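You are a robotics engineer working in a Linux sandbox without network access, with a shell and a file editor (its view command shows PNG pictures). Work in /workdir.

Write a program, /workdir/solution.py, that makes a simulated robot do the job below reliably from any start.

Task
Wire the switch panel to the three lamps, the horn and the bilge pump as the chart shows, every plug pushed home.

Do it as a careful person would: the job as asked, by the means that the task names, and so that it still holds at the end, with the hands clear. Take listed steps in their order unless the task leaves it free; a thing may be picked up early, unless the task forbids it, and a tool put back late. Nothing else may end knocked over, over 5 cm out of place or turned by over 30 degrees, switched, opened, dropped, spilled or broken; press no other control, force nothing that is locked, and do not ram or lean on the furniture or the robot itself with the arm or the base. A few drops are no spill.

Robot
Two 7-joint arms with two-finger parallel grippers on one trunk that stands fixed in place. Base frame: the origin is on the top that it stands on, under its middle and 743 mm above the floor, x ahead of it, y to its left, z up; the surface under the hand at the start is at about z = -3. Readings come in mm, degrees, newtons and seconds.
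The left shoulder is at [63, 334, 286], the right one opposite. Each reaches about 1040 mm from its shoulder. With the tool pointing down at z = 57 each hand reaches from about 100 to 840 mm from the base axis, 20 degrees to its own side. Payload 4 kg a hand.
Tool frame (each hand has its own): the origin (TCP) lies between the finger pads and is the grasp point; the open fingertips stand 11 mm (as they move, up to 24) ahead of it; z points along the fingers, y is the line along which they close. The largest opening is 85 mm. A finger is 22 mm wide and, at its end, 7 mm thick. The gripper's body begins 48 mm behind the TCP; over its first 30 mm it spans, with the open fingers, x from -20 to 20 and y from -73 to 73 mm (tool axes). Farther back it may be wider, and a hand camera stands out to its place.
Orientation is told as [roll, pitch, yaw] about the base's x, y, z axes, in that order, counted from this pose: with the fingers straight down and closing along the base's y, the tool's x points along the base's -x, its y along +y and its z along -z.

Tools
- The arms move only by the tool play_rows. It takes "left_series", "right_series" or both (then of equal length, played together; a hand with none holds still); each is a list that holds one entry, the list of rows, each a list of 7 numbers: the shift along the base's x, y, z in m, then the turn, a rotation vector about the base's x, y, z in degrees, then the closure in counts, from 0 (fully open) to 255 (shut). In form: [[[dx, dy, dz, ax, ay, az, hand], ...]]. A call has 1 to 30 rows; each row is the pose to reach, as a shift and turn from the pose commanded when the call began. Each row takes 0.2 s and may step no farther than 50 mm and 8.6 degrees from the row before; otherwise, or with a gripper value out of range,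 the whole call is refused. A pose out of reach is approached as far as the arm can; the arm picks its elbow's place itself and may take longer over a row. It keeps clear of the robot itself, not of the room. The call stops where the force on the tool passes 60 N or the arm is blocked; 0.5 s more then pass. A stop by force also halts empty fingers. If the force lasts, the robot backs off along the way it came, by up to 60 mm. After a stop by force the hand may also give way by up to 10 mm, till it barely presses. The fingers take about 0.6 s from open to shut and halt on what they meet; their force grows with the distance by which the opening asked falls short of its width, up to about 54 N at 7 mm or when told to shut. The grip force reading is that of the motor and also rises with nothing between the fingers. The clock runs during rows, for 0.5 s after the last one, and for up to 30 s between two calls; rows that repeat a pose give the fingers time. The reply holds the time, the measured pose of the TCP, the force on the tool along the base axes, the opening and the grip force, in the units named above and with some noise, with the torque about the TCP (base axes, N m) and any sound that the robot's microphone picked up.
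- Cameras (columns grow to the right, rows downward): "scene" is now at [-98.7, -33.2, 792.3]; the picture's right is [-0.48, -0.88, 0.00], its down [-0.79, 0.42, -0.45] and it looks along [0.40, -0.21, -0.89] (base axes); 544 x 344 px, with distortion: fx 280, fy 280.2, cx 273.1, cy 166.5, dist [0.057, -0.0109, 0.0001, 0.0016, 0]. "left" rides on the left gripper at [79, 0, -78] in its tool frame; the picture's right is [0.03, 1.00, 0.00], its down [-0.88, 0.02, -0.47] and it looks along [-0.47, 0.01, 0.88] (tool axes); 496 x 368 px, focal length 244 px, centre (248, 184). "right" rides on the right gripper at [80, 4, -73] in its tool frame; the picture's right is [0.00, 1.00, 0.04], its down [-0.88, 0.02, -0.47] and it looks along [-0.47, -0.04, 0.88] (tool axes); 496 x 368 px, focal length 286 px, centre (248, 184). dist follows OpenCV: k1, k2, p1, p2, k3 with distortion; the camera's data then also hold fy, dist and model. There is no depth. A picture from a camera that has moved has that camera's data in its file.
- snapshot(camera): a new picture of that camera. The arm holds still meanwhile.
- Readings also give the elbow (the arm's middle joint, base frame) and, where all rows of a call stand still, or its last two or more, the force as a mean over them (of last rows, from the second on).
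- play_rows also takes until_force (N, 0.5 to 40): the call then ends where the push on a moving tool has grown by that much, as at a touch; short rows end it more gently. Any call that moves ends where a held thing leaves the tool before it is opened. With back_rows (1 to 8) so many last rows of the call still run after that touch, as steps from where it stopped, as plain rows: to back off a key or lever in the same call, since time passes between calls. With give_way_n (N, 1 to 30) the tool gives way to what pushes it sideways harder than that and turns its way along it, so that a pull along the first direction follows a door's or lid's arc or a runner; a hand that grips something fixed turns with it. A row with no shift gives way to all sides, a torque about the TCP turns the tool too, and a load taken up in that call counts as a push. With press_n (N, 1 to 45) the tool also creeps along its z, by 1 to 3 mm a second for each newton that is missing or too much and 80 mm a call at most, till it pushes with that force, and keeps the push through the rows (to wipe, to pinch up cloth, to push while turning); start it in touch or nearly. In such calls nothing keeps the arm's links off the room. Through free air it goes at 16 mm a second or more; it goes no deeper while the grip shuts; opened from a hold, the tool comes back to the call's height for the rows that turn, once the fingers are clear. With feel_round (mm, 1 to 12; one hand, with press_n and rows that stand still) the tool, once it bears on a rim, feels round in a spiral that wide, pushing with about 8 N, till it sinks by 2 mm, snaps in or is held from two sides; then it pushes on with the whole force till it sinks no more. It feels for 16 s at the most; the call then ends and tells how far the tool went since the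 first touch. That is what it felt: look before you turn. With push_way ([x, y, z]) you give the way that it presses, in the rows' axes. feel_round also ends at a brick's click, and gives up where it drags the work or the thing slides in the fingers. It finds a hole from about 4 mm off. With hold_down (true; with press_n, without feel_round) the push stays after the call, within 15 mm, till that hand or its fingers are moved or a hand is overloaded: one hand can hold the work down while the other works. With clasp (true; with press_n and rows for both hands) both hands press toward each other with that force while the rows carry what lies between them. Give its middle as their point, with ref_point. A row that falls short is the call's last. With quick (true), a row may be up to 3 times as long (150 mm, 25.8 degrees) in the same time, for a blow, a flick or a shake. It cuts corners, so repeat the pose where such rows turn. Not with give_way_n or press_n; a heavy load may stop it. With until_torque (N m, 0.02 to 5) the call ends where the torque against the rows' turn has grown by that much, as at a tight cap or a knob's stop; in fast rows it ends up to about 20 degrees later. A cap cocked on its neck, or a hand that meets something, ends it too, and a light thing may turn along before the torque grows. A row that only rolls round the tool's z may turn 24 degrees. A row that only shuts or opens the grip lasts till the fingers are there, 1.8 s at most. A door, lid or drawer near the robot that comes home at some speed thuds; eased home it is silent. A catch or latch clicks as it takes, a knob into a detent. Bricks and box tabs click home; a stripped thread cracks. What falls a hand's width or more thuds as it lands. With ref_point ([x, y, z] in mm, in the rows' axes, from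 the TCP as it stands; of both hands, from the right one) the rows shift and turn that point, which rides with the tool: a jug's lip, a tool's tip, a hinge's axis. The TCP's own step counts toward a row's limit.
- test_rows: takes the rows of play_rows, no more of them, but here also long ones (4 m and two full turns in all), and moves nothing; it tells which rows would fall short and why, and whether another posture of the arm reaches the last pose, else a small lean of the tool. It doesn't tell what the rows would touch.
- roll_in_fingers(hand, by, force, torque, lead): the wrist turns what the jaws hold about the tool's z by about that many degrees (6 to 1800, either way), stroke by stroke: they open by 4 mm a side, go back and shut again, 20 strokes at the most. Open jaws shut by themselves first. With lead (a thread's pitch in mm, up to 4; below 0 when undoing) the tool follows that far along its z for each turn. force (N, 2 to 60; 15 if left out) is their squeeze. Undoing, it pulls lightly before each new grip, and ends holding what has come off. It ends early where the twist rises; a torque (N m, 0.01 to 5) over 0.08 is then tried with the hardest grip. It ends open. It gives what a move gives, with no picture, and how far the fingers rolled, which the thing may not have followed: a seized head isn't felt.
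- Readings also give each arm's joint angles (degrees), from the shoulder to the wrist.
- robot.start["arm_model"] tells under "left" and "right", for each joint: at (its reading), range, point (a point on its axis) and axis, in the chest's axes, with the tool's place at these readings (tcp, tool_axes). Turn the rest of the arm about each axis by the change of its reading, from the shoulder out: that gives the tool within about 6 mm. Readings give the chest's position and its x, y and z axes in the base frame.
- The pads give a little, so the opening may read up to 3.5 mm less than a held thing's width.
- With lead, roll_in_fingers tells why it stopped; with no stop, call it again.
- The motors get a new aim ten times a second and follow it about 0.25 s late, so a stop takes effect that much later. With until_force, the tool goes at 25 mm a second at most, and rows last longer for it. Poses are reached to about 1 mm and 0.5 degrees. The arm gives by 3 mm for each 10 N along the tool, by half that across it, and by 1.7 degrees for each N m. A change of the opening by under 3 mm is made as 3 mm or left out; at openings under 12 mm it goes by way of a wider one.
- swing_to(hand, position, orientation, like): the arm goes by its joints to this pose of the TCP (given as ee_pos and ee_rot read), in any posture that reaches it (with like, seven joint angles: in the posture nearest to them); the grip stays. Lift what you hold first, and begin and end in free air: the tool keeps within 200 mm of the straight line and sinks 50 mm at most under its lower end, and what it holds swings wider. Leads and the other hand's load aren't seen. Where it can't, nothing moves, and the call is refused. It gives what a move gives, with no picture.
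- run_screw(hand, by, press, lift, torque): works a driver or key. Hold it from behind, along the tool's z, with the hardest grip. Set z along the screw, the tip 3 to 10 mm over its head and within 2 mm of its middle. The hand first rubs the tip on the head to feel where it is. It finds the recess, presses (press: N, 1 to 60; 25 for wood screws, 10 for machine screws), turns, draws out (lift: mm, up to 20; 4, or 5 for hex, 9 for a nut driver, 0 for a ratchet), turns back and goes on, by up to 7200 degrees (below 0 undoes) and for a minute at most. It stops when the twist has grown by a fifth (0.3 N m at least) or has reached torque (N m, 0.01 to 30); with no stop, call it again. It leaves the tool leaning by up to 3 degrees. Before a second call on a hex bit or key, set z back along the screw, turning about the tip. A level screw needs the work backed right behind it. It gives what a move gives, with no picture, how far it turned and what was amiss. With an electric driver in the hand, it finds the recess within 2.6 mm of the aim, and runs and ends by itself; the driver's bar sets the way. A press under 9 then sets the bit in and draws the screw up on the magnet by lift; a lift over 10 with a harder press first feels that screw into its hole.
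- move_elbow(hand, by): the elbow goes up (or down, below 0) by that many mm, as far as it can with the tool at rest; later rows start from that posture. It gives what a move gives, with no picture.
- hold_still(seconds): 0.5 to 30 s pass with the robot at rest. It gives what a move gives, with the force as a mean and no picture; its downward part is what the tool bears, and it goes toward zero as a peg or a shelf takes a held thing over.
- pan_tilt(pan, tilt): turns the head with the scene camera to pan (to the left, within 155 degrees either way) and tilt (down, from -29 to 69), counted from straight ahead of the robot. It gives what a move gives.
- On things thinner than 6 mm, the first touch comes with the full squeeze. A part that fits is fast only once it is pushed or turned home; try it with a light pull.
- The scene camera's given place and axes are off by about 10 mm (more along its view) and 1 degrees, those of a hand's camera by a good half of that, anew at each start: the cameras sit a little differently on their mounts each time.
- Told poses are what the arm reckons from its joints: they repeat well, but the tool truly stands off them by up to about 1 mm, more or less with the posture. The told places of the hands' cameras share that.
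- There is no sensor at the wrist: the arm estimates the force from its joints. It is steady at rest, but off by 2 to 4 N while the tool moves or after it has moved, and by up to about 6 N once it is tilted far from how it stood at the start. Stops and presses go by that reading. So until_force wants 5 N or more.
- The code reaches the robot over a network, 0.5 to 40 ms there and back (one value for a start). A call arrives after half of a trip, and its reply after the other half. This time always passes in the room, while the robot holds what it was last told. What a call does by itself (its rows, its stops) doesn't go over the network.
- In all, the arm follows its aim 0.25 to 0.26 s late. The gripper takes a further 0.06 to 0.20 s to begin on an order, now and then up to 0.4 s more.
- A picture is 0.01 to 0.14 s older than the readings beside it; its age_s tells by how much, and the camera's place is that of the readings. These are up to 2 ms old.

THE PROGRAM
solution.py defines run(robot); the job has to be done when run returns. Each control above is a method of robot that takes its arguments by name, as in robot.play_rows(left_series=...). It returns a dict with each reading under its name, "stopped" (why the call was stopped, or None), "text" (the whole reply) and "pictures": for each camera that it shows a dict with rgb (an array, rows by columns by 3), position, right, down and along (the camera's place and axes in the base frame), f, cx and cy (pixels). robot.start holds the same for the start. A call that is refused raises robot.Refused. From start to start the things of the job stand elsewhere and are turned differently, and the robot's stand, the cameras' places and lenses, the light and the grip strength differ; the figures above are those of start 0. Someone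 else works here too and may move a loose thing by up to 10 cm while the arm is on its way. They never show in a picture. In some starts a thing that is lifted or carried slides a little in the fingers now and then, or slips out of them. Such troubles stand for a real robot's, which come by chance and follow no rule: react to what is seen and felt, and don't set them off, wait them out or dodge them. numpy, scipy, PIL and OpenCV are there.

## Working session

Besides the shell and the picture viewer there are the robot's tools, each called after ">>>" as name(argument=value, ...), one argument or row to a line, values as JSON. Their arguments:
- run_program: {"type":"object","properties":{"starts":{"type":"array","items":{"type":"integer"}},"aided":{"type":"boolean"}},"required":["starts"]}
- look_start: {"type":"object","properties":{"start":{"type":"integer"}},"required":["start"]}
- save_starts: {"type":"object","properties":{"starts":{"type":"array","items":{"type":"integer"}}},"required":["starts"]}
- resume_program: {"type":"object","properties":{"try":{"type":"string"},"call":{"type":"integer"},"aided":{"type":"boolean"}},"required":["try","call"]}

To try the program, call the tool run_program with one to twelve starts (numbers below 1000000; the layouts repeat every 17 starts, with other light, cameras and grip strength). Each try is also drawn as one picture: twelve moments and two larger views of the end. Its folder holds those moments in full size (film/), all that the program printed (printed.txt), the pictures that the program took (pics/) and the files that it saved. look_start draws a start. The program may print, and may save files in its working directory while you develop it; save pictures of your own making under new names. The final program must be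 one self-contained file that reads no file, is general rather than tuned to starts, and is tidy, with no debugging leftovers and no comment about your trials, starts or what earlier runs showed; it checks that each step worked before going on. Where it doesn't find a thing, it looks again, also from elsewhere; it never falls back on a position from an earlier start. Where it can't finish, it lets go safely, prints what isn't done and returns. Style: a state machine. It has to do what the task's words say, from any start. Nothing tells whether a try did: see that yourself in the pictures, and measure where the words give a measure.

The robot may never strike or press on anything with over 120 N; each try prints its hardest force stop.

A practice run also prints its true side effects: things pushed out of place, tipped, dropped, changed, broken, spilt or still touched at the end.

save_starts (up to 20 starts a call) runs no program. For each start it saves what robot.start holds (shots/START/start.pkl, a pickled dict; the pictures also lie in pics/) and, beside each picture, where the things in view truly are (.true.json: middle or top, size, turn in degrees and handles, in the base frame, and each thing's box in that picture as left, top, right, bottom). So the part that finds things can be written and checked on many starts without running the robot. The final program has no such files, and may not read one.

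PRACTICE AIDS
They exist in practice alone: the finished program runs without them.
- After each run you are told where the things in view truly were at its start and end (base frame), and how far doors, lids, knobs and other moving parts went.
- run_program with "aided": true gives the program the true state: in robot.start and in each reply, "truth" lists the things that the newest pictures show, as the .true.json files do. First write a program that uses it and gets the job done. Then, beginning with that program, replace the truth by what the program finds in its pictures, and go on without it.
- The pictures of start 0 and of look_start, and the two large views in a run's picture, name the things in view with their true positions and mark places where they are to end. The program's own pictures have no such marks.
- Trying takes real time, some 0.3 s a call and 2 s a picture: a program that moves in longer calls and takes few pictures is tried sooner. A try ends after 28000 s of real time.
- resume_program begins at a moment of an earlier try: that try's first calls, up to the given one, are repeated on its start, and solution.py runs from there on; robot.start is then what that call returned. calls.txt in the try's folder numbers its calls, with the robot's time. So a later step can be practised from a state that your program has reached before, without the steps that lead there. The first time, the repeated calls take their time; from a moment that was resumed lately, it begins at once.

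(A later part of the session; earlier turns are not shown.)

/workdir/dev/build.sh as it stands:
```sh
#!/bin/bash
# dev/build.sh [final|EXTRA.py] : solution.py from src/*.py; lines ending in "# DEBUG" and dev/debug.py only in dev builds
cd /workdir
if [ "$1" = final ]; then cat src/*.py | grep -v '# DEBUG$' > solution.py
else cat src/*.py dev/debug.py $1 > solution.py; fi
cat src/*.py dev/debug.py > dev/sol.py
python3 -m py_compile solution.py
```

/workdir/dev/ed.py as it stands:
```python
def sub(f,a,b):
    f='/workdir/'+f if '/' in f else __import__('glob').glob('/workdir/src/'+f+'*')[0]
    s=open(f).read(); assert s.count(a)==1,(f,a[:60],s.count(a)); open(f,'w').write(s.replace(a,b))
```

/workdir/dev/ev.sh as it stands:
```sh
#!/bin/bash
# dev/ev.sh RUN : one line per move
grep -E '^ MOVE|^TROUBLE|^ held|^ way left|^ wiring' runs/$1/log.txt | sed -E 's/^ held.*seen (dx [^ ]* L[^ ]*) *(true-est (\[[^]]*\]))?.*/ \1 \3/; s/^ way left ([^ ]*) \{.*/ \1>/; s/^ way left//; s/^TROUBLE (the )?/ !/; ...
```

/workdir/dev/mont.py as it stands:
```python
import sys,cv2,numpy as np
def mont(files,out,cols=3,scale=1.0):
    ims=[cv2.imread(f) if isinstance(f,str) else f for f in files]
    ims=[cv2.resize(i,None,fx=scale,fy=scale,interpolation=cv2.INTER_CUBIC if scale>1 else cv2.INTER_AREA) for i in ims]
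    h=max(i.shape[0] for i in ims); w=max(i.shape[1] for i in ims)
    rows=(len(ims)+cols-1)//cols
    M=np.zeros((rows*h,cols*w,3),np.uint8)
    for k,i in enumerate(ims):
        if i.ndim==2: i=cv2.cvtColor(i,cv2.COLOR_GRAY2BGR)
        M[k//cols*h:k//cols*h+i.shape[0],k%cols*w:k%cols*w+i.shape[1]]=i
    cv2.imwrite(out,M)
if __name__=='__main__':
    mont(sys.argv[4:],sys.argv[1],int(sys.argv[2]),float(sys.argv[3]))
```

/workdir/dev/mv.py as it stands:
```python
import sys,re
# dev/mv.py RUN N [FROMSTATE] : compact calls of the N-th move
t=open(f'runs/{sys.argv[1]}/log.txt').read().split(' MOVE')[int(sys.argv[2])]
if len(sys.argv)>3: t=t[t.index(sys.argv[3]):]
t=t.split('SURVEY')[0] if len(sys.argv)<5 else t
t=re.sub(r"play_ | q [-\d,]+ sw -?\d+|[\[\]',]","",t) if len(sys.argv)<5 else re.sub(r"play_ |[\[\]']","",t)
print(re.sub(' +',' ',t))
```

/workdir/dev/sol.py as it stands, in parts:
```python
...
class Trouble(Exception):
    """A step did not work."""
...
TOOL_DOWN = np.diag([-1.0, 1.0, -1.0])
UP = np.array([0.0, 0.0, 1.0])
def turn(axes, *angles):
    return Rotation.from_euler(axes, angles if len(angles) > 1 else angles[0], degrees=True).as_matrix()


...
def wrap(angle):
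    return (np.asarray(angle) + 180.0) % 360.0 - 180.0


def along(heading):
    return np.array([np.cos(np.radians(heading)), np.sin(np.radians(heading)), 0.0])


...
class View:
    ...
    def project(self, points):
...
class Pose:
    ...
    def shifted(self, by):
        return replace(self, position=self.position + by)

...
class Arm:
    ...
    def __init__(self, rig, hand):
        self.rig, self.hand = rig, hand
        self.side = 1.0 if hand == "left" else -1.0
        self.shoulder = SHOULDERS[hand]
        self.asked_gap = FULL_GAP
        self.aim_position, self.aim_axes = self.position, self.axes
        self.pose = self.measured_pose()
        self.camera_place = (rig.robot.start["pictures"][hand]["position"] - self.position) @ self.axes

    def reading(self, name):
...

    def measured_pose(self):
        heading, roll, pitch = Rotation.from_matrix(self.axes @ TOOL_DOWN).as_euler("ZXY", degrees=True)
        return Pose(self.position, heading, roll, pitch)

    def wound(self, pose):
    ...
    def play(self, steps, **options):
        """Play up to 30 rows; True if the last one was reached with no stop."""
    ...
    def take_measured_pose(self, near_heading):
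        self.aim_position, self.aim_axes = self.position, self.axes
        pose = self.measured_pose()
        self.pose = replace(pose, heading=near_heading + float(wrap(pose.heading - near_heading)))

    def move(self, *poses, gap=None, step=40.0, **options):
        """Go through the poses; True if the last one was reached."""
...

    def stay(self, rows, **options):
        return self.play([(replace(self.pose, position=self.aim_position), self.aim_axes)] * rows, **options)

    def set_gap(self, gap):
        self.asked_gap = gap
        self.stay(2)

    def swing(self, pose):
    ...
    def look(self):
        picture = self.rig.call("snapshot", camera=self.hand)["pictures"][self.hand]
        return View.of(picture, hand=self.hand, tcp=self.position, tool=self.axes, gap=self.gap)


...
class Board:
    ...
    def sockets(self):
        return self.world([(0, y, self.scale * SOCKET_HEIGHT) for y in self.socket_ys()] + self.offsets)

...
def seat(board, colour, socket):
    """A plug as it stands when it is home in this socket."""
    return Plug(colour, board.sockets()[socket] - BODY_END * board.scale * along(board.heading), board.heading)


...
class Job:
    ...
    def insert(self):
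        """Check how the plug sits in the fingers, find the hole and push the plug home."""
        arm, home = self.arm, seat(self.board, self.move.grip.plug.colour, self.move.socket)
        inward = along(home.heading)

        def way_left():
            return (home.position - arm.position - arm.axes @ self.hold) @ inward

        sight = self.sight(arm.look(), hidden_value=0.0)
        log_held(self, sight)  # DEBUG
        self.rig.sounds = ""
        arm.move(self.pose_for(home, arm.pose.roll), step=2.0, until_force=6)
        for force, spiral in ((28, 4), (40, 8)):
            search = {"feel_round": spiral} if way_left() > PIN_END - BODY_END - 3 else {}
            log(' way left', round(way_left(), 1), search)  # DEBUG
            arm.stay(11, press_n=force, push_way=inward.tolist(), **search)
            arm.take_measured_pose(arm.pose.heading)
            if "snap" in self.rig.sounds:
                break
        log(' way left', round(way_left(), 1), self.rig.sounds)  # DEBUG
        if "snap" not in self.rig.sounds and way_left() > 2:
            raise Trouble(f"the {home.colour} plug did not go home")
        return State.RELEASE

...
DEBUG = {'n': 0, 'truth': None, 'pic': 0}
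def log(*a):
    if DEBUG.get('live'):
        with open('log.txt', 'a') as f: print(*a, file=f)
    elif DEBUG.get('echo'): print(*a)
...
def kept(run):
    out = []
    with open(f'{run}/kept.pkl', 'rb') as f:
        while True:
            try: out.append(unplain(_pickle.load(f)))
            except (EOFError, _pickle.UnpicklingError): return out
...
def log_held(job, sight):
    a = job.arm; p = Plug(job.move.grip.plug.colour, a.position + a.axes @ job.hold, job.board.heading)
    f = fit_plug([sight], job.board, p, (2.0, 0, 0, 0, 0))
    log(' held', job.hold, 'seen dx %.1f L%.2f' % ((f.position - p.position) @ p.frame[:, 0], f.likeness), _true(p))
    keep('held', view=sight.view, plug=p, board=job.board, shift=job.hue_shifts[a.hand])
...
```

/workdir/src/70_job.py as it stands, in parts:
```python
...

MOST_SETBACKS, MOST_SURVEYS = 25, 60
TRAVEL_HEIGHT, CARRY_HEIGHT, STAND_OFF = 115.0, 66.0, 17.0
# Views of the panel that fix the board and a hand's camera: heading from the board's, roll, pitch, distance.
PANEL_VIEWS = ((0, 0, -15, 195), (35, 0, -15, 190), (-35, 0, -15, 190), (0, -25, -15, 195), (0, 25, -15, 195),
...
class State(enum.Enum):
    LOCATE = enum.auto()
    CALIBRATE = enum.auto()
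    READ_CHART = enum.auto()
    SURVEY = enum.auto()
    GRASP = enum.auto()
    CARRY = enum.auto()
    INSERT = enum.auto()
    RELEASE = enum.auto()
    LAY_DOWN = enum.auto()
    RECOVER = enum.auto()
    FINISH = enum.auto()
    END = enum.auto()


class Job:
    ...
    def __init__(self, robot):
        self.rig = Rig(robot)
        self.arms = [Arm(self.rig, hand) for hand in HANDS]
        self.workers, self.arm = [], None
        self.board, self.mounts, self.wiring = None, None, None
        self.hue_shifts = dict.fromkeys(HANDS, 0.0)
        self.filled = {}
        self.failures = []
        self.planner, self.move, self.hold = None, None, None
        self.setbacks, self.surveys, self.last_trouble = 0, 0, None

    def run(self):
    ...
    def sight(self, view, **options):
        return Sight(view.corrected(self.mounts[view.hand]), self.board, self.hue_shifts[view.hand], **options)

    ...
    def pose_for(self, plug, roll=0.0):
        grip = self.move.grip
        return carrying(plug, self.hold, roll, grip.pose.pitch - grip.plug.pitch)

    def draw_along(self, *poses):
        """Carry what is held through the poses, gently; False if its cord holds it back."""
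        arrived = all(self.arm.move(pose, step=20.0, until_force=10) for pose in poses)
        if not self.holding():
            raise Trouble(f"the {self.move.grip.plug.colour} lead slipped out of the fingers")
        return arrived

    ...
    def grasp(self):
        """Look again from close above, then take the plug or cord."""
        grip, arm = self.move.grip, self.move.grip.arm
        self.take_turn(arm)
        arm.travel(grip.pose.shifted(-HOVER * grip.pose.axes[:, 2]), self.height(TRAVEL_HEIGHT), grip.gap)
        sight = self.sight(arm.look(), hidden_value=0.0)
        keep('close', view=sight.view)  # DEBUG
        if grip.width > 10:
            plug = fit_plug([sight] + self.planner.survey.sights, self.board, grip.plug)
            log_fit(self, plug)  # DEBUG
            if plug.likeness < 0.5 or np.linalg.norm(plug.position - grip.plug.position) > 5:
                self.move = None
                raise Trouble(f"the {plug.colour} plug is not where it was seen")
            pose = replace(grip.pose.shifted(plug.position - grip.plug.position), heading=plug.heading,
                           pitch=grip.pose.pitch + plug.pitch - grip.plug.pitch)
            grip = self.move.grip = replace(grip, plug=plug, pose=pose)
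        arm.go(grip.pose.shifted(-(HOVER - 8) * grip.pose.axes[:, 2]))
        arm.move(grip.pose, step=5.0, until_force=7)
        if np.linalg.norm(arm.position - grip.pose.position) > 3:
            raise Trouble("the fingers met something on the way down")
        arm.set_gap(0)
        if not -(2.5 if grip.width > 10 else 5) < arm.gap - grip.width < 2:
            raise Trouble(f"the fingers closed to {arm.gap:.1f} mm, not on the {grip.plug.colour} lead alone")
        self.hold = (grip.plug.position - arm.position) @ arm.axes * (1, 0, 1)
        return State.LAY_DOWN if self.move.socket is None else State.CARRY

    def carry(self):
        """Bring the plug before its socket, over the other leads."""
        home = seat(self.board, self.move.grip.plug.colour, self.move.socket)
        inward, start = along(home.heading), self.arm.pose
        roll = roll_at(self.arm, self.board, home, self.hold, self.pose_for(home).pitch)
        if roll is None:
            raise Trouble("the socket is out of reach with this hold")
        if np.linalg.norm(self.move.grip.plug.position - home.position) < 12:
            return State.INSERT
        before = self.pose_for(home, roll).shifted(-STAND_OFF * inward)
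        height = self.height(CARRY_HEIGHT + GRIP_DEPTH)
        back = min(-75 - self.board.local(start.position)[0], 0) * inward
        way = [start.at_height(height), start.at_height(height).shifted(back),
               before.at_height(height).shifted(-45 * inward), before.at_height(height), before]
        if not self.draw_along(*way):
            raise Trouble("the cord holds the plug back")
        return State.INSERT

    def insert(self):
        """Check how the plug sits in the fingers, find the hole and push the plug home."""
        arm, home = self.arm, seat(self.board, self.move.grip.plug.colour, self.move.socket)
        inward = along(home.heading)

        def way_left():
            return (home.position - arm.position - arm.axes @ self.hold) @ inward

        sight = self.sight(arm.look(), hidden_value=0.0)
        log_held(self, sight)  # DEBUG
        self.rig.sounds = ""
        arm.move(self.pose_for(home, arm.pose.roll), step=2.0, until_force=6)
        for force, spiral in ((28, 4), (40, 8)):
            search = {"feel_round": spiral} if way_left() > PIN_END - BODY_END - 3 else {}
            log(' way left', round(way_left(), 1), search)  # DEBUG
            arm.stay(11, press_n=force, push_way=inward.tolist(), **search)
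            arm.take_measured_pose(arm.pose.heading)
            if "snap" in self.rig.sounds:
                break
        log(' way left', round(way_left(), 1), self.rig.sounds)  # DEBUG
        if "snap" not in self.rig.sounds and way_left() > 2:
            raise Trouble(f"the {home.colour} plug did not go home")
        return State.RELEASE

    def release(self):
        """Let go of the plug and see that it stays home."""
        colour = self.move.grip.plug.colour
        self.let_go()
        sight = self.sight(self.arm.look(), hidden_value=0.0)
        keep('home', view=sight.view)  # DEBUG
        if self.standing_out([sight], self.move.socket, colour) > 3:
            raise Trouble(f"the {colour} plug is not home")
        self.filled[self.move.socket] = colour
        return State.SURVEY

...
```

```bash
cd /workdir && cat > dev/ins.py <<'E'
import sys,re;sys.path.insert(0,'dev')
from sol import *
def nums(s): return np.array([float(x) for x in re.findall(r'-?\d+\.?\d*',s)])
for run in sys.argv[1:]:
    b=[k for k in kept('runs/'+run) if k['tag']=='survey'][0]['board']
    for t in open(f'runs/{run}/log.txt').read().split(' MOVE')[1:]:
        if ' held' not in t or 'feel_round' not in t: continue
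        s=int(t.split('\n')[0].split('->')[1]); L=t[t.index(' held'):].split('\n'); hold=nums(L[0].split('seen')[0]); C=[l for l in L if l.startswith('   #')]
        out=[]
        for c in C[:2]:
            v=nums(c); R=turn('xyz',*v[5:8])@TOOL_DOWN; p=v[2:5]+R@hold; d=-R[:,0]; q=(p-b.sockets()[s])@turn('z',b.heading); d=d@turn('z',b.heading); out.append((v[1],(q-d*q[0]/d[0])[1:],q[0]+14*b.scale))
        print(run[-2:],C[0].split()[3],s,'%.1fs'%(out[1][0]-out[0][0]),out[0][1],out[1][1],'%.1f'%out[1][2],end=' | ')
    print()
E
python3 dev/ins.py 010_start1 010_start10 010_start4; dev/ev.sh 010_start10 | cut -c1-190 | sed -n 2,14p;  dev/ev.sh 010_start4 | cut -c1-190 | sed -n 2,12p
```

```text
t1 l 0 5.7s [-0.4 -0.2] [0.4 1.3] -2.5 | t1 l 5 4.2s [-0.2 -0.6] [0.2 1.1] -3.2 | t1 l 7 5.8s [ 0.1 -0.4] [0.5 0.8] -2.9 | t1 l 2 11.7s [ 0.1 -0.5] [0.5 1.3] -3.9 | t1 l 2 6.3s [-0.4  2.1] [0.7 1.6] -2.3 | t1 l 4 10.1s [-0.3 -0.5] [0.5 1.5] -5.7 | t1 l 9 8.7s [-0.6  0.2] [0.3 1.6] -5.7 | t1 l 4 10.6s [0.8 4.1] [0.7 4.4] -5.0 | t1 r 9 13.5s [-0.2  3.6] [-0.1  3.2] -7.5 | t1 r 9 8.2s [ 0.2 -0.3] [0.2 2.6] -4.1 | t1 r 9 8.3s [ 0.1 -0.1] [0.  2.7] -5.7 | t1 r 9 8.4s [-0.1 -0.2] [-0.   1.4] -4.4 | t1 r 1 6.2s [ 0.2 -0.7] [-0.1  0.8] -2.0 | t1 r 6 5.5s [ 1.  -0.2] [-0.7  1.2] -2.3 | t1 l 9 15.0s [-0.4 -0.7] [0.3 1.8] -5.7 | t1 l 4 8.6s [0.2 2. ] [0.5 3.7] -5.7 | t1 r 3 9.0s [ 0.4 -0.5] [-0.2  0.8] -5.5 | t1 r 8 6.5s [ 0.1 -0.3] [0. 1.] -3.0 | 
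10 l 7 11.4s [-0.2 -0.2] [0.1 0.9] -5.0 | 10 r 3 8.5s [ 0.1 -0.5] [-0.5  1.9] -5.0 | 10 r 8 13.0s [-0.5 -0.3] [-0.3  0.5] -6.8 | 10 r 9 10.0s [-0.   0.2] [-0.4  2.6] -7.2 | 10 r 9 10.3s [0.2 1.8] [-0.4  1.1] -6.3 | 10 l 4 9.6s [-0.9  0.8] [0.2 4.5] -6.5 | 10 l 4 8.2s [-0.6 -4.6] [ 0.3 -3.2] -5.5 | 10 r 0 9.8s [0.5 0.2] [-0.4  0.6] -5.4 | 10 r 1 8.9s [ 0.2 -0.2] [-0.6  0.6] -5.6 | 10 r 6 9.5s [ 0.7 -0.1] [-0.6  0.8] -4.5 | 
t4 l 0 11.8s [ 0.8 -0.5] [-0.3  1.1] -5.7 | t4 l 7 17.1s [0.8 0.2] [-0.4  0.8] -7.0 | t4 l 3 8.4s [ 0.  -0.4] [-0.1  1.2] -4.9 | t4 l 8 12.1s [ 0.3 -0.6] [-0.2  1.8] -6.4 | t4 l 9 8.5s [ 0.  -0.3] [-0.3  1.3] -6.3 | t4 l 2 12.3s [ 0.6 -0.4] [-0.3  1.3] -5.2 | t4 l 4 8.5s [0.2 0.6] [-0.2  3.9] -5.3 | 
4.1 l w(-60,-18,8 h-3 p0 L0.90) w16 a-4 g30 r0 p0 c0.6 -> 7 dx -3.0 L0.41 [ 1.1 -1.2 -0.3] 9.2> 5.0> 4.9  !white plug did not go home
0.6 r b(-32,-181,8 h-6 p-2 L0.89) w16 a-4 g30 r0 p-2 c0.5 -> 3 dx -1.5 L0.60 [ 0.5 -0.2 -0.8] 9.8> 5.1> 4.7  !brown plug did not go home
0.5 r b(-80,-222,8 h-49 p0 L0.87) w16 a-4 g30 r0 p0 c0.5 -> 8 dx -0.2 L0.51 [ 1.3 -0.3 0. ] 10.1> 6.7> 6.3  !brown plug did not go home
0.5 r b(-16,-194,35 h2 p0 L0.87) w16 a-4 g30 r0 p0 c0.5 -> 8 dx 0.7 L0.43 [-1.9 0.3 3.3] 3.2> 3.1> 2.9  !brown plug did not go home
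0.6 r b(-19,-50,39 h4 p0 L0.89) w16 a-4 g30 r0 p0 c0.6 -> 3 dx 0.0 L0.55 [-0.3 -0.3 0.3] 4.9> 4.4> 4.1  !brown plug did not go home
0.9 r g(-51,37,9 h-9 p-3 L0.88) w16 a-4 g30 r0 p-3 c0.6 -> 9 dx -0.2 L0.61 [ 1.6 -0.2 -1.1] 12.0> 7.2> 7.0  !green plug did not go home
1.1 r g(-192,-97,8 h-59 p0 L0.90) w16 a-4 g30 r-4 p-5 c0.9 -> 9 dx 0.0 L0.58 [ 0.9 -0.1 0.9] 10.4> 6.2> 6.0  !green plug did not go home
0.5 r g(-18,-292,36 h1 p-2 L0.91) w16 a-4 g30 r0 p-2 c0.5 -> 9 dx -0.2 L0.60 [-0.7 -0.3 1. ] 4.8> 4.7> 4.6  !green plug did not go home
1.2 l g(-145,-201,9 h95 p0 L0.88) w16 a-8 g30 r0 p0 c1.1 -> 4 dx 2.5 L0.63 [ 1.1 -1.1 0.2] 10.9> 6.5> 5.9  !green plug did not go home
1.4 l b(-18,-50,39 h3 p0 L0.88) w16 a0 g30 r0 p0 c1.4 -> 3 dx -1.0 L0.47 [ 0.2 -0.9 -0.7] 5.4> 5.5> 5.2  !brown plug did not go home
1.5 l b(-20,-195,40 h-1 p0 L0.88) w16 a-4 g30 r0 p-5 c1.5 -> 8 dx -0.2 L0.52 [ 1.1 -1. -1.2] 6.1> 5.6> 5.4  !brown plug did not go home
1.6 l g(-37,-136,8 h-112 p0 L0.85) w16 a-3 g27 r12 p10 c1.6 -> 4 dx 1.2 L0.85 [ 0.5 -1.2 -0. ] 9.7> 5.5> 5.3  !green plug did not go home
0.7 l g(-19,-99,41 h3 p0 L0.83) w16 a-4 g30 r0 p0 c0.7 -> 4 dx -0.7 L0.62 [-0.3 -1. -1. ] 5.5> 5.0> 4.2  !green plug did not go home
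2.2 l r(-96,126,8 h-32 p0 L0.89) w15 a-4 g29 r0 p0 c0.6 -> 0 dx -0.8 L0.76 [ 1.1 0. -0.6] 9.6> 5.7> 5.1  !red plug did not go home
2.2 l r(-14,93,35 h-1 p2 L0.86) w15 a-4 g29 r0 p2 c0.7 -> 0 !red plug is not where it was seen
2.2 l r(-14,93,35 h-1 p0 L0.85) w15 a-4 g29 r0 p0 c0.7 -> 0 dx 1.3 L0.66 [-2.7 0.4 2.3] 2.6> 2.3> 2.2  !red plug did not go home
2.9 l w(-38,-77,8 h7 p0 L0.93) w15 a-4 g29 r0 p0 c0.6 -> 7 dx -1.5 L0.38 [ 1.1 0.4 -0.8] 9.2> 6.9> 1.8 snap !left hand did not get there
1.8 l b(-80,-225,7 h-7 p0 L0.85) w15 a-4 g29 r0 p0 c0.5 -> 3 dx -1.8 L0.51 [ 0.5 0.3 -0.9] 8.9> 4.9> 4.5  !brown plug did not go home
0.6 l b(-19,-47,39 h0 p0 L0.88) w15 a-4 g29 r0 p0 c0.6 -> 3 dx -0.3 L0.46 [ 1. 0.6 -1.4] 5.5> 5.6> 5.1  !brown plug did not go home
1.6 l b(-103,-228,8 h-59 p-2 L0.79) w15 a-4 g29 r0 p-2 c1.5 -> 8 dx -0.3 L0.56 [ 2.1 -0.3 -1.1] 10.9> 6.3> 5.7  !brown plug did not go home
1.3 l g(-118,11,8 h30 p0 L0.77) w15 a0 g29 r0 p0 c1.0 -> 9 dx -1.0 L0.52 [ 1.9 -0.1 -0.7] 10.5> 6.3> 6.0  !green plug did not go home
0.7 l w(-14,195,31 h3 p0 L0.90) w15 a-4 g29 r0 p0 c0.7 -> 7 dx 1.7 L0.30 [ 0.1 -0.2 4.1] 1.3> 1.3> 1.2 
-0.7 l w(-123,-84,10 h-77 p5 L0.90) w15 a8 g25 r0 p5 c1.6 -> w(-94,12,8 h-45 p0 L0.00)
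-3.4 l w(-94,12,7 h-46 p0 L0.91) w15 a-4 g29 r0 p0 c1.6 -> 2 dx -1.8 L0.35 [ 0.6 0.9 -0.7] 9.2> 5.3> 4.7  !white plug did not go home
```

```bash
cd /workdir && cat > /tmp/t.py <<'E'
import sys; sys.path.insert(0,'dev')
from sol import *
from mont import mont
I=[]
for r,ix in (('010_start1',(0,2,5,9)),('010_start10',(0,3)),('010_start4',(0,4))):
    K=[k for k in kept('runs/'+r) if k['tag']=='held']
    for i in ix:
        k=K[i];v=k['view'];c=v.project(k['plug'].position).astype(int)
        im=cv2.resize(v.rgb[c[1]-50:c[1]+70,c[0]-40:c[0]+40],None,fx=4,fy=4,interpolation=cv2.INTER_CUBIC);I.append((255*(im/255)**0.7).astype(np.uint8))
cv2.imwrite('view/held.png',np.vstack([np.hstack(I[:4]),np.hstack(I[4:])])[...,::-1])
E
python3 /tmp/t.py
```

```text
(no output)
```

View /workdir/view/held.png

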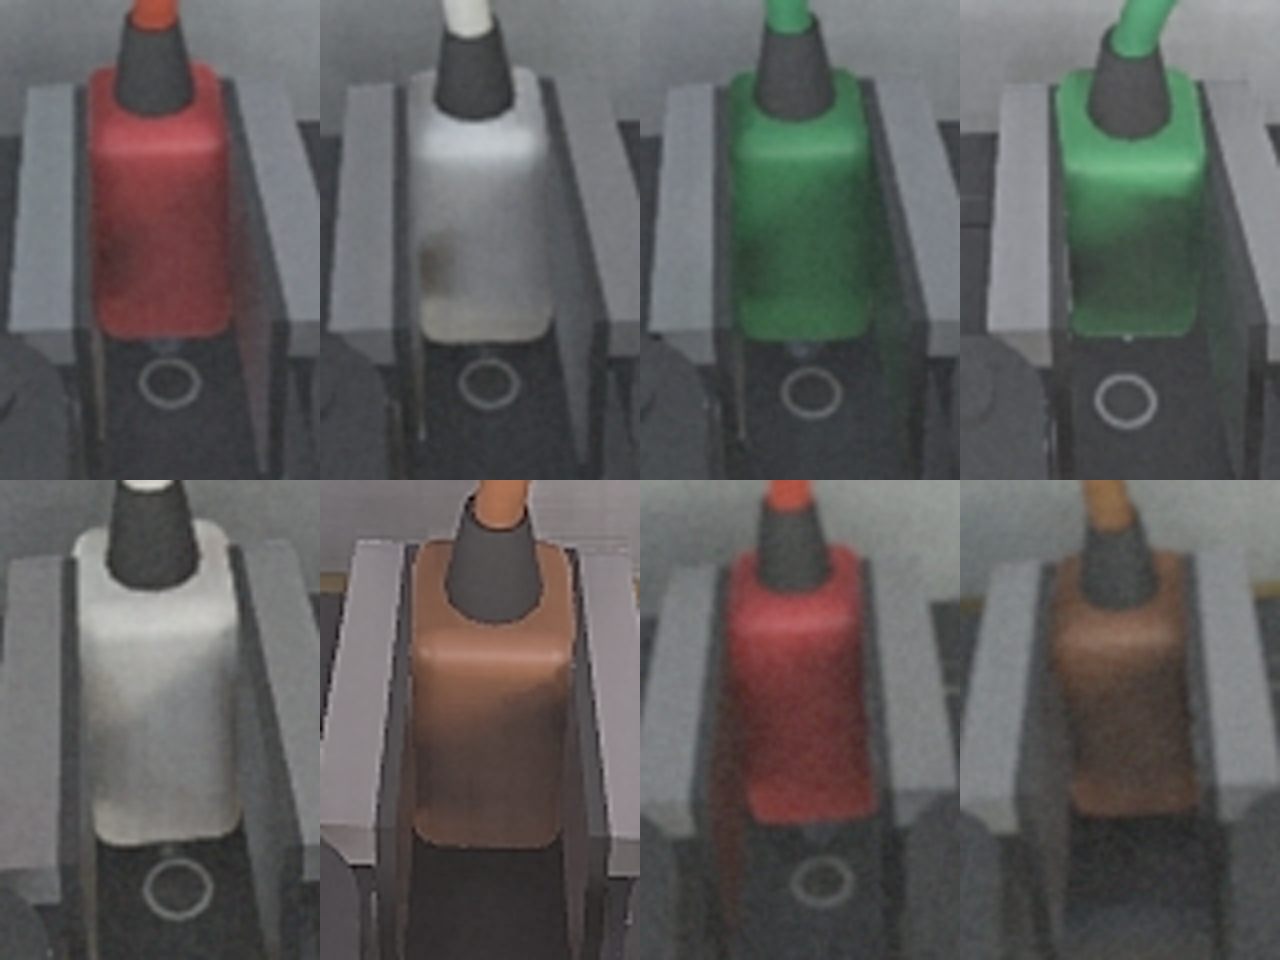

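```bash
cd /workdir && cat > dev/x1.py <<'E'
def run(robot):
    def tip(r): return np.array(r['left_ee_pos'])+turn('xyz',*r['left_ee_rot'])@(28,0,-18.6)-(432,-52.8,37.5)
    aim=np.zeros(6);aim[:3]=tip(robot.start)
    def rows(R,say=True,**k):
        R=np.array([list(x)+[0]*(6-len(x)) for x in R],float)
        r=robot.play_rows(left_series=[[[a/1000,b/1000,c/1000,d,e,f,255] for a,b,c,d,e,f in (R-aim).tolist()]],**k);aim[:]=R[-1]
        if say: print(r['clock'],aim[:3],tip(r),r['left_ee_rot'],r['left_contact_force'],r.get('heard') or '',r['stopped'] or '')
        return r
    rows([(-3,0,0)]*2)
    for y,z in [(0,0),(1,0),(2,0),(-1,0),(-2,0),(0,1),(0,2),(0,-1),(0,-2),(0,0)]:
        r=rows([(-3,*aim[1:3]),(-3,*aim[1:3]),(-3,y,z),(-2,y,z)],False);print(tip(r),end=' ')
        rows([(0,y,z),(2,y,z),(4,y,z)])
    for x in range(8,40,4):
        r=rows([(x-2,0,0,0,-0.15*max(x-8,0)),(x,0,0,0,-0.15*max(x-6,0))])
        if r.get('heard') or abs(r['left_contact_force'][0])>45: break
    rows([(10,0,0)]*2)
E
dev/build.sh dev/x1.py
```

```text
(no output)
```

>>> resume_program(
  try="010_start1",
  call=192,
)

```text
start 1: the program ran to its end; ended at 369 s after 27 calls; force stops 0; side effects: wire green lead a is still touched; picture: runs/013_start1/film.png
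truly, at the start (base frame, mm): red lead middle [287.0, 215.0, 2.0]; red plug middle [383.0, 262.0, 7.0], turned -81.0 degrees; red plug middle [393.0, 198.0, 7.0], turned -81.0 degrees; yellow lead middle [180.0, 334.0, 2.0]; yellow plug middle [286.0, 364.0, 7.0], turned -94.0 degrees; yellow plug middle [277.0, 303.0, 7.0], turned -77.0 degrees; white lead middle [259.0, -71.0, 2.0]; white plug middle [356.0, -16.0, 7.0], turned -70.0 degrees; white plug middle [353.0, -62.0, 7.0], turned -62.0 degrees; brown lead middle [224.0, -210.0, 2.0]; brown plug middle [343.0, -178.0, 7.0], turned -84.0 degrees; brown plug middle [303.0, -270.0, 7.0], turned -104.0 degrees; green lead middle [235.0, 104.0, 2.0]; green plug middle [356.0, 121.0, 7.0], turned -92.0 degrees; green plug middle [306.0, 33.0, 7.0], turned -121.0 degrees; wiring chart middle [654.0, 102.0, 148.0], turned -90.0 degrees
truly, at the end (base frame, mm): red lead middle [346.0, 280.0, 22.0]; red plug middle [420.0, 417.0, 36.0], turned -87.0 degrees; red plug middle [418.0, 141.0, 36.0], turned -94.0 degrees; yellow lead middle [180.0, 334.0, 2.0]; yellow plug middle [286.0, 364.0, 7.0], turned -94.0 degrees; yellow plug middle [277.0, 303.0, 7.0], turned -77.0 degrees; white lead middle [325.0, 135.0, 24.0]; white plug middle [418.0, 237.0, 36.0], turned -87.0 degrees; white plug middle [417.0, 44.0, 36.0], turned -91.0 degrees; brown lead middle [224.0, -210.0, 2.0]; brown plug middle [343.0, -178.0, 7.0], turned -84.0 degrees; brown plug middle [303.0, -270.0, 7.0], turned -104.0 degrees; green lead middle [314.0, 14.0, 17.0]; green plug middle [417.0, -53.0, 36.0], turned -90.0 degrees; green plug middle [329.0, -59.0, 7.0], turned -153.0 degrees; wiring chart middle [654.0, 102.0, 148.0], turned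 -90.0 degrees
339.9 [-3.  0.  0.] [-3.   0.1  0.2] [0.1, 0.1, -0.2] [-0.3, 0.2, -0.3]  
[-2.   0.1  0.4] 342.4 [4. 0. 0.] [ 0.3 -0.7 -0.5] [0.2, 0.5, -0.3] [-6.0, 3.3, 0.5]  
[-1.3  1.   0.8] 344.8 [4. 1. 0.] [ 0.3  0.7 -0.2] [0.2, 0.5, -0.3] [-5.6, 2.4, 0.7]  
[-1.7  2.2 -0.1] 347.2 [4. 2. 0.] [ 0.3  1.4 -0.5] [0.2, 0.6, -0.3] [-5.3, 1.4, -0.8]  
[-2.1 -1.2 -0.1] 349.6 [ 4. -1.  0.] [-0.1 -1.6 -0.5] [0.1, 0.5, -0.3] [-6.1, 2.5, 1.4]  
[-1.7 -1.7  0.6] 352.0 [ 4. -2.  0.] [-0.6 -2.4  0.3] [0.2, 0.6, -0.3] [-8.6, 3.8, 2.0]  
[-1.3 -0.1  1.7] 354.4 [4. 0. 1.] [ 0.4 -0.5  0.7] [0.2, 0.5, -0.3] [-6.4, 0.8, -0.9]  
[-1.3  0.2  1.7] 356.8 [4. 0. 2.] [-0.1 -0.6  1.7] [0.1, 0.5, -0.3] [-6.2, 0.9, -0.1]  
[-1.9 -0.4 -0.3] 359.2 [ 4.  0. -1.] [ 0.3 -0.4 -1.4] [0.2, 0.5, -0.3] [-7.4, 2.2, 1.4]  
[-1.3  0.2 -1.5] 361.6 [ 4.  0. -2.] [ 0.  -0.5 -1.6] [0.2, 0.5, -0.3] [-6.1, 3.4, 1.9]  
[-1.9  0.1  0.2] 364.0 [4. 0. 0.] [ 0.4 -0.7 -0.6] [0.1, 0.5, -0.4] [-5.6, 2.3, 0.3]  
364.9 [8. 0. 0.] [ 0.9 -0.8 -0.6] [0.4, 0.4, -0.6] [-11.5, 4.0, 2.5]  
365.8 [12.  0.  0.] [ 1.  -0.7 -0.5] [0.5, 0.1, -0.6] [-17.9, 4.9, 1.9]  
366.7 [16.  0.  0.] [ 3.6  0.1 -0.2] [0.3, -0.5, -0.7] [-20.7, 5.1, 2.6]  
367.6 [20.  0.  0.] [ 4.2 -0.1 -0.1] [0.8, -0.6, -0.6] [-28.3, 7.8, 5.9]  
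368.5 [24.  0.  0.] [8.6 0.  0. ] [0.7, -0.9, -0.4] [-26.6, 7.5, 3.4] snap 
369.4 [10.  0.  0.] [8.5 0.1 0. ] [0.0, -0.1, -0.4] [-5.1, 1.3, -1.0]
```

```bash
cd /workdir
grep -h seated runs/010_start1/log.txt | sort | awk '{k=$2" "$3; a[k]=a[k]" "$5} END{for(k in a)print k,substr(a[k],1,60)}'; grep -h ' fit' runs/010_start*/log.txt | sed 's/true-est//; s/ \+/ /g' | awk 'NR%2' | head -24; python3 dev/mv.py 010_start1 12 GRASP | cut -c1-120
```

```text
8 brown  -0.8 0.0 0.8 0.8 1.3 1.7
7 white  2.0 2.5 1.5 2.0 2.5 1.7 1.7 3.2 1.7 3.0 1.7 2.3 2.5 1.7 1.7
1 yellow  0.0 0.2 0.2 0.5 0.8 1.3 1.3 1.0 1.0 1.0 0.2 -0.8 3.0
6 yellow  1.3 1.3 0.5 0.0 0.2 1.0 -0.2 0.2 1.3 -0.2 0.0 -0.8
2 white  2.0 0.2 0.8 2.5 0.8 1.5 2.3 2.8 1.5 2.3 1.3 2.5 1.3 2.0 2.0
5 red  0.8 -0.2 0.0 0.2 0.8 0.2 0.5 1.0 -1.3 -0.8 -0.2 -1.0 0.5 -1
0 red  0.0 1.3 2.0 1.3 1.5 1.5 3.2 0.2 0.8 0.2 0.8 1.3 1.3 0.5 0.5
 fit r(-42,154,8 h9 p-1 L0.92) [ 0.6 -0.2 -0.7] yaw 0 tilt 90
 fit w(-77,-61,8 h21 p0 L0.93) [ 0.8 0.8 -0.7] yaw -1 tilt 90
 fit w(-26,31,8 h-32 p0 L0.93) [ 1.3 0.5 -0.5] yaw 0 tilt 90
 fit g(-104,-103,8 h-64 p-1 L0.93) [ 0.7 0.4 -0.7] yaw 0 tilt 90
 fit g(-21,-286,40 h-13 p0 L0.90) [-0.3 0.5 -2. ] yaw 2 tilt 85
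 fit g(-28,-213,8 h-7 p-2 L0.91) [-0.5 0.8 0.8] yaw 2 tilt 86
 fit g(-26,-172,8 h15 p0 L0.92) [-0.8 0.9 1.3] yaw 2 tilt 84
 fit y(-138,259,8 h74 p-1 L0.91) [ 1. 0.2 -0.7] yaw -1 tilt 90
 fit g(-29,-179,8 h6 p0 L0.92) [-0.8 0.3 0.8] yaw 1 tilt 84
 fit g(-21,-94,39 h-7 p-4 L0.90) [ 0.2 0.7 -1.5] yaw -95 tilt 87
 fit b(-125,-220,8 h-64 p-1 L0.90) [ 1. -0.4 -0.7] yaw 2 tilt 90
 fit b(-15,-49,37 h0 p0 L0.87) [-0.5 -0.1 0. ] yaw 0 tilt 87
 fit b(-16,-49,37 h2 p0 L0.86) [0.1 0.2 0.5] yaw -2 tilt 89
 fit w(-60,-18,8 h-3 p0 L0.94) [ 0.4 0.3 -0.5] yaw -1 tilt 90
 fit b(-79,-222,8 h-48 p0 L0.92) [ 0.6 -0.4 -0.5] yaw 1 tilt 90
 fit b(-19,-49,40 h2 p0 L0.93) [-0.3 -0.3 0.3] yaw -2 tilt 81
 fit g(-192,-97,8 h-59 p0 L0.93) [ 1.4 -0.6 -0.5] yaw 0 tilt 90
 fit g(-144,-200,9 h95 p0 L0.93) [-0.2 0.2 1.5] yaw 1 tilt 83
 fit b(-21,-195,41 h-1 p0 L0.92) [ 1.1 0.2 -1.2] yaw 0 tilt 84
 fit g(-20,-98,41 h2 p0 L0.89) [-0.4 -0.3 -1. ] yaw -59 tilt 82
 fit g(-19,-290,36 h-1 p-9 L0.90) [-1. -0.4 1. ] yaw 0 tilt 90
 fit r(-156,143,8 h-35 p0 L0.93) [ 1.1 -0.1 -0.5] yaw 0 tilt 90
 fit y(-20,49,41 h-0 p-1 L0.90) [ 0.3 -0.1 -1.2] yaw 1 tilt 85
 fit r(-19,98,39 h-0 p-6 L0.91) [ 0.2 -0.2 0. ] yaw 1 tilt 86
GRASP
 #337 t625.4 r 389.1 -37.8 85.0 0.2 -5.0 -30.0 F -0.3 -1.2 1.6 g 29.7 
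 fit g(-36-8810 h-31 p-2 L0.84) true-est 0.8 0.3 0.3 yaw -1 tilt 89
 #339 t626.2 r 386.5 -37.7 78.5 0.1 -6.4 -31.0 F -1.2 0.1 1.5 g 29.7 
 #340 t628.8 r 392.0 -40.2 28.2 0.1 -6.4 -31.0 F -0.5 -1.8 0.5 g 29.7 until_force 
 #341 t629.9 r 391.8 -40.6 28.0 0.1 -6.4 -31.0 F -0.5 -1.5 0.5 g 21.7 
TROUBLE the fingers closed to 21.7 mm not on the green lead alone
RECOVER
 #342 t631.0 r 391.8 -40.6 28.0 0.1 -6.4 -31.0 F -0.7 -1.3 0.5 g 31.1 
 #343 t632.3 r 385.7 -37.4 86.4 0.1 -6.4 -31.0 F -1.4 -1.6 -0.1 g 31.1 
```

```bash
cd /workdir && python3 - <<'E'
import sys;sys.path.insert(0,'dev')
from ed import sub
s=open('src/70_job.py').read()
a=s.index('    def insert(self):');b=s.index('    def release(self):')
s=s[:a]+'''    def find_hole(self):
        """Line the pin up, set it on the socket and circle with it till it sinks in."""
        arm, inward, left = self.arm, along(self.board.heading), along(self.board.heading + 90)
        self.rig.sounds, self.straight = "", self.pose_for(self.home(), arm.pose.roll).axes
        for _ in range(3):
            miss = self.way_home() - PIN_CLEAR * inward
            if np.linalg.norm(np.cross(miss, inward)) < 0.3 and abs(miss @ inward) < 2:
                break
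            arm.nudge(miss, toward=self.straight)
        self.idle_force = arm.force
        self.press(6, 0.0)
        touch = self.way_home() @ inward
        for radius in CIRCLES:
            log(' way left', round(self.way_home() @ inward, 1), {})  # DEBUG
            if "snap" in self.rig.sounds or self.way_home() @ inward < max(PIN_SUNK, touch - 2.5):
                break
            circle = [radius * (left * along(angle)[0] + UP * along(angle)[1])
                      for angle in np.linspace(0, 360, int(8 + 1.5 * radius))]
            arm.nudge(*circle, np.zeros(3))
        return State.PUSH

    def push(self):
        """Push the plug home, straight at first and then leaning either way in case it lies askew in the fingers."""
        arm, inward, straight = self.arm, along(self.board.heading), self.straight
        for lean in (0, -5, 5):
            self.straight = straight @ turn("y", lean)
            self.press(46, 0.2)
            arm.nudge(arm.position - arm.aim_position, toward=arm.axes @ arm.aim_axes.T @ arm.axes)
            log(' way left', round(self.way_home() @ inward, 1), self.rig.sounds)  # DEBUG
            if "snap" in self.rig.sounds:
                log(' hole', -self.way_home() @ turn("z", self.board.heading))  # DEBUG
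                return State.RELEASE
            if self.way_home() @ inward > PIN_SUNK:
                break
        raise Trouble(f"the {self.move.grip.plug.colour} plug did not go home")

'''+s[b:]
open('src/70_job.py','w').write(s)
sub('70','''    INSERT = enum.auto()
''','''    FIND_HOLE = enum.auto()
    PUSH = enum.auto()
''')
sub('70','''# Views of the panel''','''# A plug's way home while its pin is just clear of the face and once it has sunk into the hole; radii of the search.
PIN_CLEAR, PIN_SUNK, CIRCLES = 13.0, 7.3, (2.2, 3.4, 4.6, 5.8, 7.0, 8.2)
# Views of the panel''')
sub('70','''        home = seat(self.board, self.move.grip.plug.colour, self.move.socket)
        inward, start''','''        home = self.home()
        inward, start''')
sub('70','''        if np.linalg.norm(self.move.grip.plug.position - home.position) < 12:
            return State.INSERT
''','''        if np.linalg.norm(self.way_home()) < 12:
            self.draw_along(start.shifted(-STAND_OFF * inward))
            start = self.arm.pose
''')
sub('70','''            raise Trouble("the cord holds the plug back")
        return State.INSERT
''','''            raise Trouble("the cord holds the plug back")
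        log_held(self, self.sight(self.arm.look(), hidden_value=0.0))  # DEBUG
        return State.FIND_HOLE
''')
sub('70','''    def draw_along(self''','''    def home(self):
        return seat(self.board, self.move.grip.plug.colour, self.move.socket)

    def way_home(self):
        return self.home().position - self.arm.position - self.arm.axes @ self.hold

    def press(self, limit, give):
        """Push inward step by step up to a force or the plug's snap, yielding sideways by `give` mm a newton."""
        inward = along(self.board.heading)
        for _ in range(20):
            force = self.arm.force - self.idle_force
            missing = limit + force @ inward
            if missing < 1 or "snap" in self.rig.sounds or self.way_home() @ inward < -4:
                break
            step = np.clip(missing / 5 + 1.5, 0, 4.5) * inward + give * (force - force @ inward * inward)
            if not self.arm.nudge(step / 2, step, toward=self.straight):
                break

    def draw_along(self''')
sub('70','''        self.planner, self.move, self.hold = None, None, None
''','''        self.planner, self.move, self.hold = None, None, None
        self.straight, self.idle_force = None, None
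''')
sub('70','''@ arm.axes * (1, 0, 1)
''','''@ arm.axes * (1, 0, 1) + SETTLING
''')
sub('70','''# A plug's way home''','''SETTLING = (-0.8, 0.0, 1.0)  # How a plug shifts as the pads close on it, in tool axes.
# A plug's way home''')
sub('20','''    def stay(self, rows, **options):
        return self.play([(replace(self.pose, position=self.aim_position), self.aim_axes)] * rows, **options)

    def set_gap(self, gap):
        self.asked_gap = gap
        self.stay(2)
''','''    def nudge(self, *shifts, toward=None):
        """Shift the aim through these offsets, turning it by what the tool's measured axes lack of `toward`."""
        lack = Rotation.from_matrix((self.axes if toward is None else toward) @ self.axes.T).as_rotvec(degrees=True)
        axes = Rotation.from_rotvec(np.clip(lack, -4.5, 4.5), degrees=True).as_matrix() @ self.aim_axes
        return self.play([(replace(self.pose, position=self.aim_position + shift), axes) for shift in shifts])

    def set_gap(self, gap):
        self.asked_gap = gap
        self.nudge(np.zeros(3), np.zeros(3))
''')
sub('70','''            arm.nudge(arm.position - arm.aim_position, toward=arm.axes @ arm.aim_axes.T @ arm.axes)
''','''            arm.relax()
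''')
sub('20','''    def set_gap(self, gap):
''','''    def relax(self):
        """Bring the aim back to where the tool is, so that it presses no more."""
        pose = replace(self.pose, position=self.position)
        self.play([(replace(pose, position=(self.aim_position + self.position) / 2), self.aim_axes), (pose, self.axes)])
        self.take_measured_pose(pose.heading)

    def set_gap(self, gap):
''')
sub('20','''        pose = replace(self.pose, position=self.position)
        self.play([(replace(pose, position=(self.aim_position + self.position) / 2), self.aim_axes), (pose, self.axes)])
        self.take_measured_pose(pose.heading)
''','''        pose = self.measured_pose(self.pose.heading)
        halfway = Rotation.from_matrix([self.aim_axes, self.axes]).mean().as_matrix()
        self.play([(replace(pose, position=(self.aim_position + self.position) / 2), halfway), (pose, self.axes)])
''')
sub('20','''    def measured_pose(self):
        heading, roll, pitch = Rotation.from_matrix(self.axes @ TOOL_DOWN).as_euler("ZXY", degrees=True)
        return Pose(self.position, heading, roll, pitch)
''','''    def measured_pose(self, near_heading=0.0):
        heading, roll, pitch = Rotation.from_matrix(self.axes @ TOOL_DOWN).as_euler("ZXY", degrees=True)
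        return Pose(self.position, near_heading + float(wrap(heading - near_heading)), roll, pitch)
''')
sub('20','''        self.aim_position, self.aim_axes = self.position, self.axes
        pose = self.measured_pose()
        self.pose = replace(pose, heading=near_heading + float(wrap(pose.heading - near_heading)))
''','''        self.pose, self.aim_position, self.aim_axes = self.measured_pose(near_heading), self.position, self.axes
''')
sub('70','MOST_SETBACKS, MOST_SURVEYS = 25, 60\n','MOST_SETBACKS, MOST_SURVEYS = 25, 60\nMOST_SETBACKS, MOST_SURVEYS = 8, 30  # DEBUG\n')
E
dev/build.sh
```

```text
(no output)
```

>>> run_program(
  starts=[1,10,4],
  aided=true,
)

```text
start 1: the program ran to its end; ended at 873 s after 542 calls; force stops 0; side effects: none; picture: runs/014_start1/film.png
truly, at the start (base frame, mm): red lead middle [287.0, 215.0, 2.0]; red plug middle [383.0, 262.0, 7.0], turned -81.0 degrees; red plug middle [393.0, 198.0, 7.0], turned -81.0 degrees; yellow lead middle [180.0, 334.0, 2.0]; yellow plug middle [286.0, 364.0, 7.0], turned -94.0 degrees; yellow plug middle [277.0, 303.0, 7.0], turned -77.0 degrees; white lead middle [259.0, -71.0, 2.0]; white plug middle [356.0, -16.0, 7.0], turned -70.0 degrees; white plug middle [353.0, -62.0, 7.0], turned -62.0 degrees; brown lead middle [224.0, -210.0, 2.0]; brown plug middle [343.0, -178.0, 7.0], turned -84.0 degrees; brown plug middle [303.0, -270.0, 7.0], turned -104.0 degrees; green lead middle [235.0, 104.0, 2.0]; green plug middle [356.0, 121.0, 7.0], turned -92.0 degrees; green plug middle [306.0, 33.0, 7.0], turned -121.0 degrees; wiring chart middle [654.0, 102.0, 148.0], turned -90.0 degrees
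truly, at the end (base frame, mm): red lead middle [349.0, 280.0, 21.0]; red plug middle [420.0, 418.0, 36.0], turned -89.0 degrees; red plug middle [418.0, 140.0, 36.0], turned -91.0 degrees; yellow lead middle [334.0, 211.0, 24.0]; yellow plug middle [420.0, 328.0, 36.0], turned -90.0 degrees; yellow plug middle [418.0, 92.0, 36.0], turned -91.0 degrees; white lead middle [356.0, 99.0, 30.0]; white plug middle [418.0, 237.0, 36.0], turned -87.0 degrees; white plug middle [417.0, 42.0, 36.0], turned -87.0 degrees; brown lead middle [320.0, -85.0, 17.0]; brown plug middle [417.0, -5.0, 36.0], turned -90.0 degrees; brown plug middle [416.0, -152.0, 36.0], turned -90.0 degrees; green lead middle [367.0, -104.0, 32.0]; green plug middle [409.0, -32.0, 18.0], turned -52.0 degrees; green plug middle [416.0, -246.0, 36.0], turned -92.0 degrees
Not wired: green. Last setback: no loose plug can be taken.

start 10: the program ran to its end; ended at 1110 s after 663 calls; force stops 0; side effects: none; picture: runs/014_start10/film.png
truly, at the start (base frame, mm): red lead middle [208.0, 155.0, 3.0]; red plug middle [300.0, 99.0, 6.0], turned -134.0 degrees; red plug middle [267.0, 72.0, 5.0], turned -128.0 degrees; yellow lead middle [269.0, 212.0, 1.0]; yellow plug middle [359.0, 243.0, 5.0], turned -91.0 degrees; yellow plug middle [377.0, 210.0, 5.0], turned -75.0 degrees; white lead middle [241.0, -110.0, 1.0]; white plug middle [355.0, -92.0, 5.0], turned -97.0 degrees; white plug middle [328.0, -175.0, 5.0], turned -109.0 degrees; brown lead middle [267.0, -277.0, 1.0]; brown plug middle [375.0, -257.0, 5.0], turned -100.0 degrees; brown plug middle [354.0, -359.0, 5.0], turned -121.0 degrees; green lead middle [272.0, 11.0, 1.0]; green plug middle [380.0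, 24.0, 5.0], turned -102.0 degrees; green plug middle [367.0, -38.0, 5.0], turned -102.0 degrees; wiring chart middle [666.0, -45.0, 161.0], turned -92.0 degrees
truly, at the end (base frame, mm): red lead middle [341.0, 162.0, 16.0]; red plug middle [418.0, 296.0, 35.0], turned -90.0 degrees; red plug middle [404.0, 21.0, 35.0], turned -94.0 degrees; yellow lead middle [333.0, 105.0, 15.0]; yellow plug middle [414.0, 207.0, 35.0], turned -92.0 degrees; yellow plug middle [402.0, -28.0, 36.0], turned -93.0 degrees; white lead middle [352.0, 28.0, 29.0]; white plug middle [332.0, -65.0, 18.0], turned 154.0 degrees; white plug middle [409.0, 117.0, 35.0], turned -120.0 degrees; brown lead middle [295.0, -194.0, 17.0]; brown plug middle [397.0, -127.0, 35.0], turned -92.0 degrees; brown plug middle [389.0, -272.0, 35.0], turned -94.0 degrees; green lead middle [297.0, -267.0, 16.0]; green plug middle [395.0, -175.0, 35.0], turned -93.0 degrees; green plug middle [385.0, -367.0, 35.0], turned -94.0 degrees
Not wired: white. Last setback: the white plug is not home.

start 4: the program ran to its end; ended at 857 s after 554 calls; force stops 0; side effects: wire red lead is still touched; picture: runs/014_start4/film.png
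truly, at the start (base frame, mm): red lead middle [646.0, 227.0, -4.0]; red plug middle [719.0, 143.0, 0.0], turned -164.0 degrees; red plug middle [586.0, 112.0, 0.0], turned 164.0 degrees; yellow lead middle [754.0, 263.0, -4.0]; yellow plug middle [805.0, 190.0, 0.0], turned -161.0 degrees; yellow plug middle [759.0, 143.0, 0.0], turned -170.0 degrees; white lead middle [341.0, 106.0, -4.0]; white plug middle [404.0, 5.0, 0.0], turned -160.0 degrees; white plug middle [331.0, 13.0, 0.0], turned -160.0 degrees; brown lead middle [211.0, 114.0, -4.0]; brown plug middle [250.0, 8.0, 0.0], turned -173.0 degrees; brown plug middle [195.0, 17.0, 0.0], turned -170.0 degrees; green lead middle [413.0, 192.0, -4.0]; green plug middle [510.0, 125.0, 0.0], turned -138.0 degrees; green plug middle [454.0, 112.0, 0.0], turned -127.0 degrees; wiring chart middle [605.0, -220.0, 142.0], turned -167.0 degrees
truly, at the end (base frame, mm): red lead middle [694.0, 125.0, 63.0]; red plug middle [844.0, 97.0, 30.0], turned -157.0 degrees; red plug middle [577.0, 27.0, 29.0], turned -172.0 degrees; yellow lead middle [717.0, 158.0, 51.0]; yellow plug middle [760.0, 74.0, 29.0], turned -166.0 degrees; yellow plug middle [718.0, 77.0, 2.0], turned 104.0 degrees; white lead middle [558.0, 105.0, 56.0]; white plug middle [673.0, 51.0, 29.0], turned -165.0 degrees; white plug middle [484.0, 2.0, 29.0], turned -167.0 degrees; brown lead middle [343.0, 66.0, 11.0]; brown plug middle [438.0, -10.0, 29.0], turned -165.0 degrees; brown plug middle [295.0, -47.0, 29.0], turned -166.0 degrees; green lead middle [422.0, 190.0, -4.0]; green plug middle [509.0, 126.0, 0.0], turned -140.0 degrees; green plug middle [474.0, 106.0, 0.0], turned -131.0 degrees; wiring chart middle [605.0, -220.0,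 142.0], turned -167.0 degrees
Not wired: red, yellow, green. Last setback: the left hand did not get there.
```

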